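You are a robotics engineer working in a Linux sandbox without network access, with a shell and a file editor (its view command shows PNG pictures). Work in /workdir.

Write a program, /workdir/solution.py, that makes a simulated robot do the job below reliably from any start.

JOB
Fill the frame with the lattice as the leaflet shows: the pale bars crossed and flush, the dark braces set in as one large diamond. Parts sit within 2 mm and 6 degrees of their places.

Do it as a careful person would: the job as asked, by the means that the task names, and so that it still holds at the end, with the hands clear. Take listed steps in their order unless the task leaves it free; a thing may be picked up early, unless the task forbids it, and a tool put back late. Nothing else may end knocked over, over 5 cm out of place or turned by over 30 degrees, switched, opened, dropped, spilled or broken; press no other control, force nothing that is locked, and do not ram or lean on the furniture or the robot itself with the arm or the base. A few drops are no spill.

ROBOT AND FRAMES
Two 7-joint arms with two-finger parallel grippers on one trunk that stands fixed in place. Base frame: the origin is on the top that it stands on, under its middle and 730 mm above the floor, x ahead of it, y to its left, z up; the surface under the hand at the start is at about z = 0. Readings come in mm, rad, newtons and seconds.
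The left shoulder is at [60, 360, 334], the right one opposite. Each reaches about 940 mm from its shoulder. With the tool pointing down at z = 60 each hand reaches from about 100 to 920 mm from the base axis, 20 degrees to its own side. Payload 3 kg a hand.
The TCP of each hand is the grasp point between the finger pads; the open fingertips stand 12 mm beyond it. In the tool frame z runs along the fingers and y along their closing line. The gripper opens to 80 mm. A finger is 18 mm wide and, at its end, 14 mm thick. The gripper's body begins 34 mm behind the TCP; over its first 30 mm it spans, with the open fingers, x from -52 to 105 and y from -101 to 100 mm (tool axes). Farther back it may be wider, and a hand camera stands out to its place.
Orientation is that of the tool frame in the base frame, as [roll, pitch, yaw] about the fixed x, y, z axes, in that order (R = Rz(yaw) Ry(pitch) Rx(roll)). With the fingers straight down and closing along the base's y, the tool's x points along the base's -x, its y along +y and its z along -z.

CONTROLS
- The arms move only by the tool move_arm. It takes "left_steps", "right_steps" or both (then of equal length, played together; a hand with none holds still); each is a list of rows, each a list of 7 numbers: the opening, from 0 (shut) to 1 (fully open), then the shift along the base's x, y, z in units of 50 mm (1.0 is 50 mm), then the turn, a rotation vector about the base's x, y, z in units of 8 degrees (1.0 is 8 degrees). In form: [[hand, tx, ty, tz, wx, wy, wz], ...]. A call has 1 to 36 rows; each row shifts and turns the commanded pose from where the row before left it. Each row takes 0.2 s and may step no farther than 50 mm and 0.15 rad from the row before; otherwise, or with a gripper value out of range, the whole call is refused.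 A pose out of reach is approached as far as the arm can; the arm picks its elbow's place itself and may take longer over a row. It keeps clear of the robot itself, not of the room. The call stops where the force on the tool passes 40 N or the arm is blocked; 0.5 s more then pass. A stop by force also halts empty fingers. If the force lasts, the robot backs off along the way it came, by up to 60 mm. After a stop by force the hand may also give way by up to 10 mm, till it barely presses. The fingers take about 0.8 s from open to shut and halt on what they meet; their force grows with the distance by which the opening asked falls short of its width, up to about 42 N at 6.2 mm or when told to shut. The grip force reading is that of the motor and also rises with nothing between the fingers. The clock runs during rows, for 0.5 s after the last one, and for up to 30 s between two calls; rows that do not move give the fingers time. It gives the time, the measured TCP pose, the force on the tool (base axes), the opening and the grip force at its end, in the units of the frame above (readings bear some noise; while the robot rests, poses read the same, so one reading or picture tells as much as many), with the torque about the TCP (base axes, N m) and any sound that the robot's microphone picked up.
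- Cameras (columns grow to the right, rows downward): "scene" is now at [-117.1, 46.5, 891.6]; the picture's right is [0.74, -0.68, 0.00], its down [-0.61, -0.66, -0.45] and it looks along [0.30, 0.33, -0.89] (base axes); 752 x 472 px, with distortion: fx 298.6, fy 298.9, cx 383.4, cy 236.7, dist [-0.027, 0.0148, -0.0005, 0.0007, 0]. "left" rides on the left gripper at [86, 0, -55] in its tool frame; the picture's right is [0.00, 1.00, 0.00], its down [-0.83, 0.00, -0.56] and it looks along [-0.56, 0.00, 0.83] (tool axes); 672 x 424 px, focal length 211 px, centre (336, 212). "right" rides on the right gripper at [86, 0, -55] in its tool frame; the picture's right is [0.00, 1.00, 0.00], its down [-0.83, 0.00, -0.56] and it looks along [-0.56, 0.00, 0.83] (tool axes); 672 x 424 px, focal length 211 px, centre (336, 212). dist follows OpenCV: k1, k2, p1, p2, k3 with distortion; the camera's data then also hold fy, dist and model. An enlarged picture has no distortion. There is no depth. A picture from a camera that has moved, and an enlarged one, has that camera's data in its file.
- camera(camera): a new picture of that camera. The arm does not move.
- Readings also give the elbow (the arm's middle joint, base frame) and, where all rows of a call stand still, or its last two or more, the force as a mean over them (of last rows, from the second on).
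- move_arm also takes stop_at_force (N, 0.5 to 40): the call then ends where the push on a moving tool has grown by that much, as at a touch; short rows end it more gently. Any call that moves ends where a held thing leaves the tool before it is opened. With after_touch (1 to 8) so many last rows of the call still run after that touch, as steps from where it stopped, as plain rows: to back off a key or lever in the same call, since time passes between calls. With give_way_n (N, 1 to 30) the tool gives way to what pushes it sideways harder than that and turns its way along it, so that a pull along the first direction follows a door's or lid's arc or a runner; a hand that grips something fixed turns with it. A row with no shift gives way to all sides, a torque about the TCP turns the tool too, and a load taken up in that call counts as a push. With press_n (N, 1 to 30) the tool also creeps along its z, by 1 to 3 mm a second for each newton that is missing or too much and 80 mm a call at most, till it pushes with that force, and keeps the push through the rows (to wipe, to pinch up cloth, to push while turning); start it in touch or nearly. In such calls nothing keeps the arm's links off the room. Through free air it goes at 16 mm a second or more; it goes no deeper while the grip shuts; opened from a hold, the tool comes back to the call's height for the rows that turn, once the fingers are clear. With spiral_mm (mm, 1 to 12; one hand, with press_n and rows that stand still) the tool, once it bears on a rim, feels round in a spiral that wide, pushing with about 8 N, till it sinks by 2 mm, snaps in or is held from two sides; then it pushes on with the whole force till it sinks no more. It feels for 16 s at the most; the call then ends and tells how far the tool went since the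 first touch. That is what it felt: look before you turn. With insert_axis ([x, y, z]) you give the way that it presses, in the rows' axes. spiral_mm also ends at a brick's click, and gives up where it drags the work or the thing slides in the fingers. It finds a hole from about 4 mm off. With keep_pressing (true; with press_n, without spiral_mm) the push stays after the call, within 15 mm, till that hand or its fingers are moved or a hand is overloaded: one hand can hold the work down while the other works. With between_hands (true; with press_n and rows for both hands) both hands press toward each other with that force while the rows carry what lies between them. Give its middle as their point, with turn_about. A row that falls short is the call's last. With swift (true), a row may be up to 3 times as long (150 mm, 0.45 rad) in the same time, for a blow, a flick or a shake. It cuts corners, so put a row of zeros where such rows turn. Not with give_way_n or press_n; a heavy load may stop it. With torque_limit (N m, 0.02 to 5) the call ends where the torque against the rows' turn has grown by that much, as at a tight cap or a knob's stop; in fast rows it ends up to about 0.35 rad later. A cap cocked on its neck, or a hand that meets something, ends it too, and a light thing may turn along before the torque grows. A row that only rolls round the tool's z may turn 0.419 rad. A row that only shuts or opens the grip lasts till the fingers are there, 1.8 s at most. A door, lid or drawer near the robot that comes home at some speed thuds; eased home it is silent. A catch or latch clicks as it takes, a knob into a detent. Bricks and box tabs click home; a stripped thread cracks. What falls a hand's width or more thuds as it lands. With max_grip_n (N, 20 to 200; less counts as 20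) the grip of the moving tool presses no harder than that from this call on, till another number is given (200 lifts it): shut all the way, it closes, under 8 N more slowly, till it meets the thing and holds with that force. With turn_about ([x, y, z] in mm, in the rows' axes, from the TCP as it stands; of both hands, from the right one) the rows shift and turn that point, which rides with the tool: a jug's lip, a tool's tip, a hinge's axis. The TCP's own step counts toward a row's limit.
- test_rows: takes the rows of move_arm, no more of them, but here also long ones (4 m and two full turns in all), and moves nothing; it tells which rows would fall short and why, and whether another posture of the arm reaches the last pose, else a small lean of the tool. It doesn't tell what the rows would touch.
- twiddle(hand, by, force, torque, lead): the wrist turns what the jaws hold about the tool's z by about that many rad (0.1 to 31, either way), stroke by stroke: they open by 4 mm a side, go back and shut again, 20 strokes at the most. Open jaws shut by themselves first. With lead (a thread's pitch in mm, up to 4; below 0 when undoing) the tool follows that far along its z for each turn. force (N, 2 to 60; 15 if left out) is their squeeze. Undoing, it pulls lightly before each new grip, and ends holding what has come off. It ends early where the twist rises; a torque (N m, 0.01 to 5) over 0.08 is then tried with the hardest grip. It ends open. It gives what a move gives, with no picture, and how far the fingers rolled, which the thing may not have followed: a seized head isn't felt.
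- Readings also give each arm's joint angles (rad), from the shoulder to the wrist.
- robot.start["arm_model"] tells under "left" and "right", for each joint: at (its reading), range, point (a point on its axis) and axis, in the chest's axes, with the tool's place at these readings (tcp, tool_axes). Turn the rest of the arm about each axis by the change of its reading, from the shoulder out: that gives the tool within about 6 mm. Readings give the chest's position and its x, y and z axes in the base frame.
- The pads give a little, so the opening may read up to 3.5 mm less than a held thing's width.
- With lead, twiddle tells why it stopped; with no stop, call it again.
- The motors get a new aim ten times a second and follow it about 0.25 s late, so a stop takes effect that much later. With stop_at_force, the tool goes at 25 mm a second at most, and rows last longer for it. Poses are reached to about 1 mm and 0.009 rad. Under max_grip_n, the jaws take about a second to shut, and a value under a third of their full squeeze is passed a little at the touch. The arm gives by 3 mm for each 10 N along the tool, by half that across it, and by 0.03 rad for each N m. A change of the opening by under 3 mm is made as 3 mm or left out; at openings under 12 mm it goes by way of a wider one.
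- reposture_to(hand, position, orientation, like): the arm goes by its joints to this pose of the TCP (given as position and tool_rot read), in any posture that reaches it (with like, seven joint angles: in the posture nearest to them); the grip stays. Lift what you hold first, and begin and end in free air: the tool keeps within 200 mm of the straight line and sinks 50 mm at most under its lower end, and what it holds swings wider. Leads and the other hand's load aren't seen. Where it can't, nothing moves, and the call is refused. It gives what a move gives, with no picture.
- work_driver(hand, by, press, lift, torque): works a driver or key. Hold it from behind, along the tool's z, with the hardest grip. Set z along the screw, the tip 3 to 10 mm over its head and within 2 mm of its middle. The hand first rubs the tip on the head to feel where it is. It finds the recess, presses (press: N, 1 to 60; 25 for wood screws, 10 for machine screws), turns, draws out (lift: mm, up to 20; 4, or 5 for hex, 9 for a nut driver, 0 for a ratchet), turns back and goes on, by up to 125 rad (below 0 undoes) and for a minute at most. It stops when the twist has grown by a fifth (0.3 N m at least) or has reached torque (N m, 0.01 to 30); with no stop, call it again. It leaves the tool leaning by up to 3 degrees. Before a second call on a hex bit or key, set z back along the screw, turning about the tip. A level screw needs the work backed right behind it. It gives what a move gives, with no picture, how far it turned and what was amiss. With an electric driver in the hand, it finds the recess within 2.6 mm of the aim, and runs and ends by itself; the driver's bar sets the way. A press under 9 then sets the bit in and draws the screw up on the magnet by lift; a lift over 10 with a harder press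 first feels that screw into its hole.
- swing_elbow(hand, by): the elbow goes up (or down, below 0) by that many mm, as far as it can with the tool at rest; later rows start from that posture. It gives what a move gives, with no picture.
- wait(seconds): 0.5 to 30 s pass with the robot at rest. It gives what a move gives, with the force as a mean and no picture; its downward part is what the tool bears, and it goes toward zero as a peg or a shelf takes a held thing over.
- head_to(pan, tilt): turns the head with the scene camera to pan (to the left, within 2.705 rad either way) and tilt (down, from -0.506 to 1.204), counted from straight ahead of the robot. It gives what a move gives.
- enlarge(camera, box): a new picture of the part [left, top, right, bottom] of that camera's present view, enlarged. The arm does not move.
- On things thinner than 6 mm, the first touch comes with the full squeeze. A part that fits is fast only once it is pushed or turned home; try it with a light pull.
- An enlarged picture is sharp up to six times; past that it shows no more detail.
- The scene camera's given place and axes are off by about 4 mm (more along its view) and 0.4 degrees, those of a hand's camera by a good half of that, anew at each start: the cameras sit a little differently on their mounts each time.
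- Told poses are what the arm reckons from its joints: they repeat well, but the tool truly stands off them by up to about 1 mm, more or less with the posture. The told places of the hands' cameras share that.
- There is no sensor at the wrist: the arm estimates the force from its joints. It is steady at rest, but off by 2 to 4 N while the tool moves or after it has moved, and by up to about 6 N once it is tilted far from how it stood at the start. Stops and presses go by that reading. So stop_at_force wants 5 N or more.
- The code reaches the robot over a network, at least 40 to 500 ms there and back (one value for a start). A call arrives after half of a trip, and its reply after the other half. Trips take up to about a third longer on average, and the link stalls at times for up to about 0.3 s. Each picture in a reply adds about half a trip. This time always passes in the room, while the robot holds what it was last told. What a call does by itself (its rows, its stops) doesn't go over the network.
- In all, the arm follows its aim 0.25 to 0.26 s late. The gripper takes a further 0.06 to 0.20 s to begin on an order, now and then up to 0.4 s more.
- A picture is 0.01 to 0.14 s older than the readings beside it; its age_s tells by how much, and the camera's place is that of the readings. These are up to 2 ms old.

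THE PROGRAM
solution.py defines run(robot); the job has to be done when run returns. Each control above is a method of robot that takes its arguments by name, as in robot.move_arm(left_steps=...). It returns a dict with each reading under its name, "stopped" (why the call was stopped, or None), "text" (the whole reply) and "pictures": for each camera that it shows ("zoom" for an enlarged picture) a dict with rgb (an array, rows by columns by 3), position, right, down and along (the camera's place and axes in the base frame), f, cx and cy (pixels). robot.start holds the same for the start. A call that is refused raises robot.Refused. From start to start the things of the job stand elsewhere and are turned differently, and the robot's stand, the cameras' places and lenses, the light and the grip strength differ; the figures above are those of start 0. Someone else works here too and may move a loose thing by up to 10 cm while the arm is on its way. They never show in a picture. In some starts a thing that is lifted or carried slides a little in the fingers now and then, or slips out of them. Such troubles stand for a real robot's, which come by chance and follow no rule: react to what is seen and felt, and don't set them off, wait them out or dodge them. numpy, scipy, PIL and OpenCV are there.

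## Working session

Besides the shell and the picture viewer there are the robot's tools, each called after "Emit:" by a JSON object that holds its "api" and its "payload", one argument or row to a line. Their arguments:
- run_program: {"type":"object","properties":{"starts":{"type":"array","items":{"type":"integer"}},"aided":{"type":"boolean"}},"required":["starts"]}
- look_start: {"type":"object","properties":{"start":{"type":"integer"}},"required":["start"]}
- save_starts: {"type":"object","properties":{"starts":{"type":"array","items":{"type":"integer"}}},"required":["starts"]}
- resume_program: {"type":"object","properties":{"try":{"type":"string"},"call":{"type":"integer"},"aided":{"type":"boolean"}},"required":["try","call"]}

Start 0 reads:
time: 0.0
left_position: [368.2, 561.7, 267.4]
left_tool_rot: [-3.141, 0.0, 3.14]
left_force: [-0.1, 0.0, -0.1]
left_moment: [0.0, -0.01, 0.0]
left_finger_gap: 80.0
left_grip_force: 0.1
left_joint angles: [-0.621, -0.469, 0.044, 2.724, 0.026, 0.888, -0.602]
left_elbow: [5.9, 317.0, 652.9]
right_position: [484.4, 23.3, 266.4]
right_tool_rot: [-3.141, 0.0, -3.142]
right_force: [0.1, -0.1, 0.0]
right_moment: [0.01, 0.0, 0.0]
right_finger_gap: 80.0
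right_grip_force: 0.1
right_joint angles: [0.641, 0.141, 0.098, 2.066, -0.017, 0.935, 0.747]
right_elbow: [155.9, -277.9, 635.1]
chest position: [-0.0, 0.0, 334.0]
chest axes: [[1.0, 0.0, 0.0], [0.0, 1.0, 0.0], [0.0, 0.0, 1.0]]
head pan, tilt: [0.826, 1.107]
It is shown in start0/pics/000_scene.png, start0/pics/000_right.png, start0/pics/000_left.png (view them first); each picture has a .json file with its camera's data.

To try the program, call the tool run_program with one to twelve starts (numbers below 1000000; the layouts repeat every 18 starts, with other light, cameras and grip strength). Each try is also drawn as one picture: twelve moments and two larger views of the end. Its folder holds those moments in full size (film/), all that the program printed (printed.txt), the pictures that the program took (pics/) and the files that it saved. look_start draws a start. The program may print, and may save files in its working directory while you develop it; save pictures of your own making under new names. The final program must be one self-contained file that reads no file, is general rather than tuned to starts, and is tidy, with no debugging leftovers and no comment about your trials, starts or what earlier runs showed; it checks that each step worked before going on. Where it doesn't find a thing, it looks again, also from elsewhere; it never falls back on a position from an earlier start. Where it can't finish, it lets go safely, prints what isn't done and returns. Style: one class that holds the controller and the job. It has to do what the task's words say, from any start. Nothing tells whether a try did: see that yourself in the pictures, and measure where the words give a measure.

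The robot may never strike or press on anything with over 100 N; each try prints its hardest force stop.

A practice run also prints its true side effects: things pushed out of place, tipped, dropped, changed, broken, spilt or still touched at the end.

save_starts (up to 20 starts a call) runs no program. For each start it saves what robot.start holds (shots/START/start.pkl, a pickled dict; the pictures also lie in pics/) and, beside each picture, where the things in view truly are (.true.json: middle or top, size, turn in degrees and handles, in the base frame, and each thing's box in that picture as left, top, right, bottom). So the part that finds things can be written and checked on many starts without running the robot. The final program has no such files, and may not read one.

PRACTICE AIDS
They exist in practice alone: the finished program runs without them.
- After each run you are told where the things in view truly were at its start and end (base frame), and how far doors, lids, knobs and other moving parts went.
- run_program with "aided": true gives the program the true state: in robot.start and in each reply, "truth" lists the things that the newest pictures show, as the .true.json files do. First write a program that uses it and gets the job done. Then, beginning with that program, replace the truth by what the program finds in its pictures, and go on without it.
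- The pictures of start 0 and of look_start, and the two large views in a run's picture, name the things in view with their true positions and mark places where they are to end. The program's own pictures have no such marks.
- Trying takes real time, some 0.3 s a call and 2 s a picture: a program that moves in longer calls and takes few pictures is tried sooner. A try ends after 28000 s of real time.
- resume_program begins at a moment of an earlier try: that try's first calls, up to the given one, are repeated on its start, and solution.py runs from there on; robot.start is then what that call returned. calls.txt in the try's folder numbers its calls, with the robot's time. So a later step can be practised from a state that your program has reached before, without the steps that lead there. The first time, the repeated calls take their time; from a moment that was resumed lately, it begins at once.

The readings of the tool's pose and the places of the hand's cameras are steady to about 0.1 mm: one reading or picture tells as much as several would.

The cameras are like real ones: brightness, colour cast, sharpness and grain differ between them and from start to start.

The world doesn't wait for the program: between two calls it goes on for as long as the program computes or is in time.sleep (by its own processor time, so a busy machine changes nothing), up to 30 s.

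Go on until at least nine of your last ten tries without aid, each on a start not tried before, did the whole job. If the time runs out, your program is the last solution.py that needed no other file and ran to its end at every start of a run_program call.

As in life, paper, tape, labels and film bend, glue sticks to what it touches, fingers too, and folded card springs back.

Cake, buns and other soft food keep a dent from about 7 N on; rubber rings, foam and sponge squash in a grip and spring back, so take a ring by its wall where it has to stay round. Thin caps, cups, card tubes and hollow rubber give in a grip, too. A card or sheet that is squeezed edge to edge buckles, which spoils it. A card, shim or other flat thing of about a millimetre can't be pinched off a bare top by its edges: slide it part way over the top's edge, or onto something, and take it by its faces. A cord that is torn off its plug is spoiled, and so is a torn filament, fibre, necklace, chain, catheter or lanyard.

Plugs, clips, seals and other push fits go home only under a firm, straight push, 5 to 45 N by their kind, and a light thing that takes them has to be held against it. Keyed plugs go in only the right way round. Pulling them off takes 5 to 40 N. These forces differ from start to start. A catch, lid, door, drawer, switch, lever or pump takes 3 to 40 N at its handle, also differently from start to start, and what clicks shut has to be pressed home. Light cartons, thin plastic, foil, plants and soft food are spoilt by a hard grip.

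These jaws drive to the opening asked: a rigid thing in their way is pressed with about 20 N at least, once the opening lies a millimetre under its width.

```bash
cd /workdir; ls -laR . | head -50; cat start0/pics/*.json; nproc; free -g; python3 -V
```

```text
.:
total 16
drwxr-xr-x  4 agent agent 4096 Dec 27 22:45 .
drwxr-xr-x 22 root  root  4096 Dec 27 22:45 ..
drwxr-xr-x  2 agent agent 4096 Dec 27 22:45 pics
drwxr-xr-x  3 agent agent 4096 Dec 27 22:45 start0

./pics:
total 8
drwxr-xr-x 2 agent agent 4096 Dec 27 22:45 .
drwxr-xr-x 4 agent agent 4096 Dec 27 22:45 ..

./start0:
total 12
drwxr-xr-x 3 agent agent 4096 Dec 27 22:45 .
drwxr-xr-x 4 agent agent 4096 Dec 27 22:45 ..
drwxr-xr-x 2 agent agent 4096 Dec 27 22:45 pics

./start0/pics:
total 1408
drwxr-xr-x 2 agent agent   4096 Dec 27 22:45 .
drwxr-xr-x 3 agent agent   4096 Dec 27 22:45 ..
-rw-r--r-- 1 agent agent    194 Jan  1  1970 000_left.json
-rw-r--r-- 1 agent agent 472130 Jan  1  1970 000_left.png
-rw-r--r-- 1 agent agent    192 Jan  1  1970 000_right.json
-rw-r--r-- 1 agent agent 441353 Jan  1  1970 000_right.png
-rw-r--r-- 1 agent agent    273 Jan  1  1970 000_scene.json
-rw-r--r-- 1 agent agent 503494 Jan  1  1970 000_scene.png
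{"position": [282.6, 561.9, 321.7], "right": [0.0014, 1.0, -0.0008], "down": [0.8275, -0.0007, 0.5616], "along": [0.5616, -0.0015, -0.8275], "f": 210.7, "cx": 336.0, "cy": 212.0, "age_s": 0.048}{"position": [399.4, 23.4, 321.7], "right": [-0.0007, 1.0, -0.0004], "down": [0.8273, 0.0009, 0.5618], "along": [0.5618, 0.0001, -0.8273], "f": 210.7, "cx": 336.0, "cy": 212.0, "age_s": 0.032}{"position": [-117.1, 46.5, 891.6], "right": [0.7355, -0.6776, 0.0], "down": [-0.6057, -0.6575, -0.4482], "along": [0.3037, 0.3297, -0.8939], "f": 298.6, "cx": 383.4, "cy": 236.7, "fy": 298.9, "dist": [-0.027, 0.0148, -0.0005, 0.0007, 0], "model": "radial", "age_s": 0.026}2
               total        used        free      shared  buff/cache   available
Mem:               3           0           3           0           0           3
Swap:              0           0           0
Python 3.13.15
```

View /workdir/start0/pics/000_scene.png

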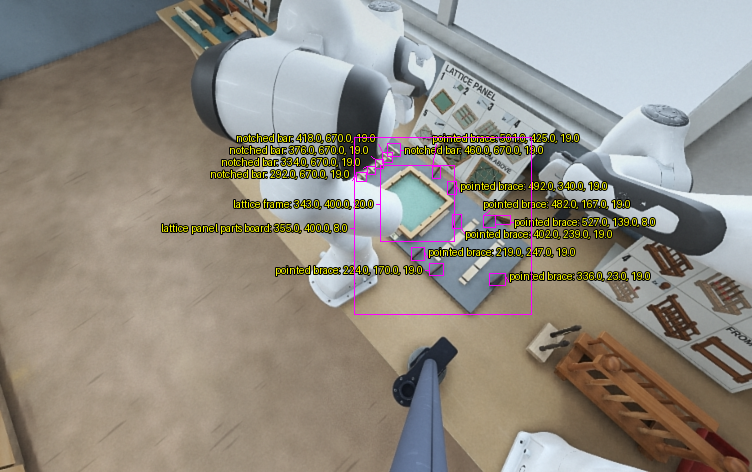

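View /workdir/start0/pics/000_right.png

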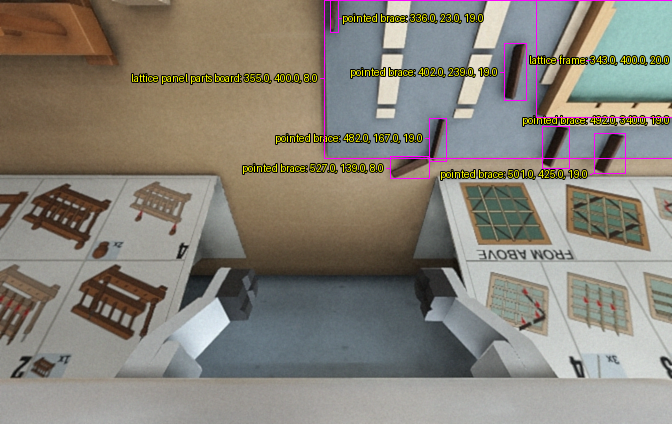

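View /workdir/start0/pics/000_left.png

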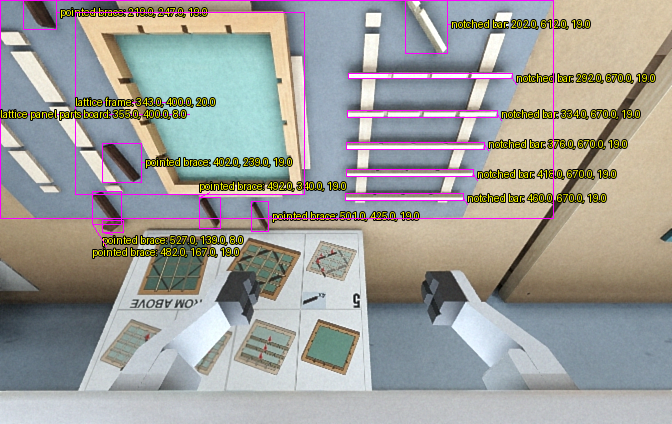

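Emit:
{"api": "save_starts", "payload": {
  "starts": [0,1,2,3,4,5,6,7,8,9,10,11,12,13,14,15,16,17]
}}

```text
shots/0: start.pkl, pics/000_scene.true.json, pics/000_right.true.json, pics/000_left.true.json
shots/1: start.pkl, pics/000_scene.true.json, pics/000_right.true.json, pics/000_left.true.json
shots/2: start.pkl, pics/000_scene.true.json, pics/000_right.true.json, pics/000_left.true.json
shots/3: start.pkl, pics/000_scene.true.json, pics/000_right.true.json, pics/000_left.true.json
shots/4: start.pkl, pics/000_scene.true.json, pics/000_right.true.json, pics/000_left.true.json
shots/5: start.pkl, pics/000_scene.true.json, pics/000_right.true.json, pics/000_left.true.json
shots/6: start.pkl, pics/000_scene.true.json, pics/000_right.true.json, pics/000_left.true.json
shots/7: start.pkl, pics/000_scene.true.json, pics/000_right.true.json, pics/000_left.true.json
shots/8: start.pkl, pics/000_scene.true.json, pics/000_right.true.json, pics/000_left.true.json
shots/9: start.pkl, pics/000_scene.true.json, pics/000_right.true.json, pics/000_left.true.json
shots/10: start.pkl, pics/000_scene.true.json, pics/000_right.true.json, pics/000_left.true.json
shots/11: start.pkl, pics/000_scene.true.json, pics/000_right.true.json, pics/000_left.true.json
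shots/12: start.pkl, pics/000_scene.true.json, pics/000_right.true.json, pics/000_left.true.json
shots/13: start.pkl, pics/000_scene.true.json, pics/000_right.true.json, pics/000_left.true.json
shots/14: start.pkl, pics/000_scene.true.json, pics/000_right.true.json, pics/000_left.true.json
shots/15: start.pkl, pics/000_scene.true.json, pics/000_right.true.json, pics/000_left.true.json
shots/16: start.pkl, pics/000_scene.true.json, pics/000_right.true.json, pics/000_left.true.json
shots/17: start.pkl, pics/000_scene.true.json, pics/000_right.true.json, pics/000_left.true.json
```

Emit:
{"api": "look_start", "payload": {
  "start": 1
}}

```text
time: 0.0
left_position: [457.6, 492.2, 344.8]
left_tool_rot: [3.141, 0.002, -3.14]
left_force: [-0.5, -0.3, -0.2]
left_moment: [0.04, -0.05, -0.01]
left_finger_gap: 79.9
left_grip_force: 0.1
left_joint angles: [-0.33, -0.401, 0.009, 2.456, 0.005, 1.086, -0.323]
left_elbow: [15.0, 344.1, 657.0]
right_position: [548.6, 111.4, 298.6]
right_tool_rot: [-3.142, 0.0, -3.141]
right_force: [0.1, -0.1, 0.0]
right_moment: [0.01, 0.02, 0.0]
right_finger_gap: 79.9
right_grip_force: 0.0
right_joint angles: [0.696, 0.431, 0.086, 1.562, -0.038, 1.15, 0.789]
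right_elbow: [214.1, -222.2, 587.0]
chest position: [0.0, -0.1, 333.9]
chest axes: [[1.0, 0.0004, 0.0], [-0.0004, 1.0, 0.0], [0.0, 0.0, 1.0]]
head pan, tilt: [0.532, 1.049]
pictures: runs/002_start1/pics/000_scene.png, runs/002_start1/pics/000_right.png, runs/002_start1/pics/000_left.png
```

```bash
cd /workdir; ls shots/0 shots/0/pics; cat shots/0/pics/000_scene.true.json; echo; python3 -c "
import pickle
s=pickle.load(open('shots/0/start.pkl','rb'))
for k,v in s.items():
    if k!='pictures': print(k,':',v)
for k,v in s['pictures'].items(): print(k,{a:(b if a!='rgb' else b.shape) for a,b in v.items()})
"; pip list 2>/dev/null
```

```text
shots/0:
pics
start.pkl

shots/0/pics:
000_left.json
000_left.png
000_left.true.json
000_right.json
000_right.png
000_right.true.json
000_scene.json
000_scene.png
000_scene.true.json
{"time_s": 0.0, "things": [{"name": "notched bar", "centre": [202.0, 612.0, 19.0], "size": [191.0, 5.0, 16.0], "yaw": 46.0, "tilt": 0, "foot_top_z": [11.0, 27.0]}, {"name": "notched bar", "centre": [292.0, 670.0, 19.0], "size": [191.0, 5.0, 16.0], "yaw": -90.0, "tilt": 0, "foot_top_z": [11.0, 27.0], "box": [356, 172, 366, 181]}, {"name": "notched bar", "centre": [334.0, 670.0, 19.0], "size": [191.0, 5.0, 16.0], "yaw": -90.0, "tilt": 0, "foot_top_z": [11.0, 27.0], "box": [367, 166, 375, 174]}, {"name": "notched bar", "centre": [376.0, 670.0, 19.0], "size": [191.0, 5.0, 16.0], "yaw": -90.0, "tilt": 180, "foot_top_z": [11.0, 27.0], "box": [375, 159, 383, 168]}, {"name": "notched bar", "centre": [418.0, 670.0, 19.0], "size": [191.0, 5.0, 16.0], "yaw": -90.0, "tilt": 180, "foot_top_z": [11.0, 27.0], "box": [382, 152, 392, 162]}, {"name": "notched bar", "centre": [460.0, 670.0, 19.0], "size": [191.0, 5.0, 16.0], "yaw": -90.0, "tilt": 180, "foot_top_z": [11.0,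 27.0], "box": [387, 143, 400, 156]}, {"name": "pointed brace", "centre": [224.0, 170.0, 19.0], "size": [57.0, 5.0, 16.0], "yaw": 175.0, "tilt": 0, "foot_top_z": [11.0, 27.0], "box": [429, 263, 443, 275]}, {"name": "pointed brace", "centre": [402.0, 239.0, 19.0], "size": [57.0, 5.0, 16.0], "yaw": 13.0, "tilt": 0, "foot_top_z": [11.0, 27.0], "box": [452, 214, 461, 228]}, {"name": "pointed brace", "centre": [501.0, 425.0, 19.0], "size": [57.0, 5.0, 16.0], "yaw": 13.0, "tilt": 0, "foot_top_z": [11.0, 27.0], "box": [432, 166, 440, 178]}, {"name": "pointed brace", "centre": [492.0, 340.0, 19.0], "size": [57.0, 5.0, 16.0], "yaw": 9.0, "tilt": 0, "foot_top_z": [11.0, 27.0], "box": [447, 181, 456, 194]}, {"name": "pointed brace", "centre": [219.0, 247.0, 19.0], "size": [57.0, 5.0, 16.0], "yaw": 0.0, "tilt": 0, "foot_top_z": [11.0, 27.0], "box": [411, 247, 424, 260]}, {"name": "pointed brace", "centre": [527.0, 139.0, 8.0], "size": [57.0, 5.0, 16.0], "yaw": -57.0, "tilt": 104, "foot_top_z": [-1.0, 17.0], "box": [495, 215, 510, 224]}, {"name": "pointed brace", "centre": [336.0, 23.0, 19.0], "size": [57.0, 5.0, 16.0], "yaw": 171.0, "tilt": 0, "foot_top_z": [11.0, 27.0], "box": [489, 273, 505, 285]}, {"name": "pointed brace", "centre": [482.0, 167.0, 19.0], "size": [57.0, 5.0, 16.0], "yaw": -180.0, "tilt": 0, "foot_top_z": [11.0, 27.0], "box": [483, 215, 495, 227]}, {"name": "lattice frame", "centre": [343.0, 400.0, 20.0], "size": [212.0, 212.0, 19.0], "yaw": -90.0, "tilt": 0, "foot_top_z": [11.0, 30.0], "box": [380, 165, 454, 241]}, {"name": "lattice panel parts board", "centre": [355.0, 400.0, 8.0], "size": [780.0, 310.0, 16.0], "yaw": -90.0, "tilt": 0, "foot_top_z": [0.0, 16.0], "box": [354, 137, 531, 314]}]}
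stopped : None
text : time: 0.0
left_position: [368.2, 561.7, 267.4]
left_tool_rot: [-3.141, 0.0, 3.14]
left_force: [-0.1, 0.0, -0.1]
left_moment: [0.0, -0.01, 0.0]
left_finger_gap: 80.0
left_grip_force: 0.1
left_joint angles: [-0.621, -0.469, 0.044, 2.724, 0.026, 0.888, -0.602]
left_elbow: [5.9, 317.0, 652.9]
right_position: [484.4, 23.3, 266.4]
right_tool_rot: [-3.141, 0.0, -3.142]
right_force: [0.1, -0.1, 0.0]
right_moment: [0.01, 0.0, 0.0]
right_finger_gap: 80.0
right_grip_force: 0.1
right_joint angles: [0.641, 0.141, 0.098, 2.066, -0.017, 0.935, 0.747]
right_elbow: [155.9, -277.9, 635.1]
chest position: [-0.0, 0.0, 334.0]
chest axes: [[1.0, 0.0, 0.0], [0.0, 1.0, 0.0], [0.0, 0.0, 1.0]]
head pan, tilt: [0.826, 1.107]
time : 0.0
left_position : [368.2, 561.7, 267.4]
left_tool_rot : [-3.141, 0.0, 3.14]
left_force : [-0.1, 0.0, -0.1]
left_moment : [0.0, -0.01, 0.0]
left_finger_gap : 80.0
left_grip_force : 0.1
left_joint angles : [-0.621, -0.469, 0.044, 2.724, 0.026, 0.888, -0.602]
left_elbow : [5.9, 317.0, 652.9]
right_position : [484.4, 23.3, 266.4]
right_tool_rot : [-3.141, 0.0, -3.142]
right_force : [0.1, -0.1, 0.0]
right_moment : [0.01, 0.0, 0.0]
right_finger_gap : 80.0
right_grip_force : 0.1
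right_joint angles : [0.641, 0.141, 0.098, 2.066, -0.017, 0.935, 0.747]
right_elbow : [155.9, -277.9, 635.1]
chest position : [-0.0, 0.0, 334.0]
chest axes : [[1.0, 0.0, 0.0], [0.0, 1.0, 0.0], [0.0, 0.0, 1.0]]
head pan, tilt : [0.826, 1.107]
arm_model : {'left': {'at': [-0.62221, -0.46914, 0.04416, 2.72359, 0.02583, 0.88785, -0.60161], 'range': [[-2.86234, 2.86234], [-1.72788, 1.72788], [-2.86234, 2.86234], [0.10472, 3.03687], [-2.86234, 2.86234], [-0.57596, 3.12414], [-3.64774, 2.07694]], 'point': [[60.0, 360.0, 0.0], [60.0, 360.0, 0.0], [-56.1, 276.7, 281.9], [5.8, 316.6, 319.2], [295.8, 512.1, 140.5], [295.8, 512.1, 140.5], [368.4, 561.6, 33.4]], 'axis': [[0.0, 0.0, -1.0], [-0.5828, 0.8126, 0.0], [0.3674, 0.2635, -0.892], [-0.5502, 0.8348, 0.02], [-0.6401, -0.437, 0.6318], [-0.5639, 0.8258, -0.0001], [0.0008, 0.0007, 1.0]], 'slides': [False, False, False, False, False, False, False], 'tcp': [368.3, 561.6, -66.6], 'tool_axes': [[-1.0, 0.0025, 0.0008], [0.0025, 1.0, -0.0007], [-0.0008, -0.0007, -1.0]]}, 'right': {'at': [0.64019, 0.14172, 0.09721, 2.0663, -0.01676, 0.9348, 0.74648], 'range': [[-2.86234, 2.86234], [-1.72788, 1.72788], [-2.86234, 2.86234], [0.10472, 3.03687], [-2.86234, 2.86234], [-0.57596, 3.12414], [-3.64774, 2.07694]], 'point': [[60.0, -360.0, 0.0], [60.0, -360.0, 0.0], [95.8, -333.3, 312.9], [156.2, -278.4, 301.3], [419.9, -36.4, 139.4], [419.9, -36.4, 139.4], [484.4, 23.3, 32.3]], 'axis': [[0.0, 0.0, 1.0], [-0.5973, 0.802, 0.0], [0.1133, 0.0844, 0.99], [-0.6715, 0.7408, 0.0137], [0.5903, 0.5461, -0.5944], [-0.6789, 0.7342, 0.0003], [-0.0005, -0.0001, -1.0]], 'slides': [False, False, False, False, False, False, False], 'tcp': [484.3, 23.3, -67.7], 'tool_axes': [[-1.0, 0.0002, 0.0005], [0.0002, 1.0, -0.0001], [-0.0005, -0.0001, -1.0]]}}
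scene {'position': array([-117.1,   46.5,  891.6]), 'right': array([ 0.7355, -0.6776,  0.    ]), 'down': array([-0.6057, -0.6575, -0.4482]), 'along': array([ 0.3037,  0.3297, -0.8939]), 'f': 298.6, 'cx': 383.4, 'cy': 236.7, 'fy': 298.9, 'dist': array([-0.027 ,  0.0148, -0.0005,  0.0007,  0.    ]), 'model': 'radial', 'age_s': 0.026, 'rgb': (472, 752, 3)}
right {'position': array([399.4,  23.4, 321.7]), 'right': array([-7.e-04,  1.e+00, -4.e-04]), 'down': array([0.8273, 0.0009, 0.5618]), 'along': array([ 5.618e-01,  1.000e-04, -8.273e-01]), 'f': 210.7, 'cx': 336.0, 'cy': 212.0, 'age_s': 0.032, 'rgb': (424, 672, 3)}
left {'position': array([282.6, 561.9, 321.7]), 'right': array([ 1.4e-03,  1.0e+00, -8.0e-04]), 'down': array([ 8.275e-01, -7.000e-04,  5.616e-01]), 'along': array([ 0.5616, -0.0015, -0.8275]), 'f': 210.7, 'cx': 336.0, 'cy': 212.0, 'age_s': 0.048, 'rgb': (424, 672, 3)}
```

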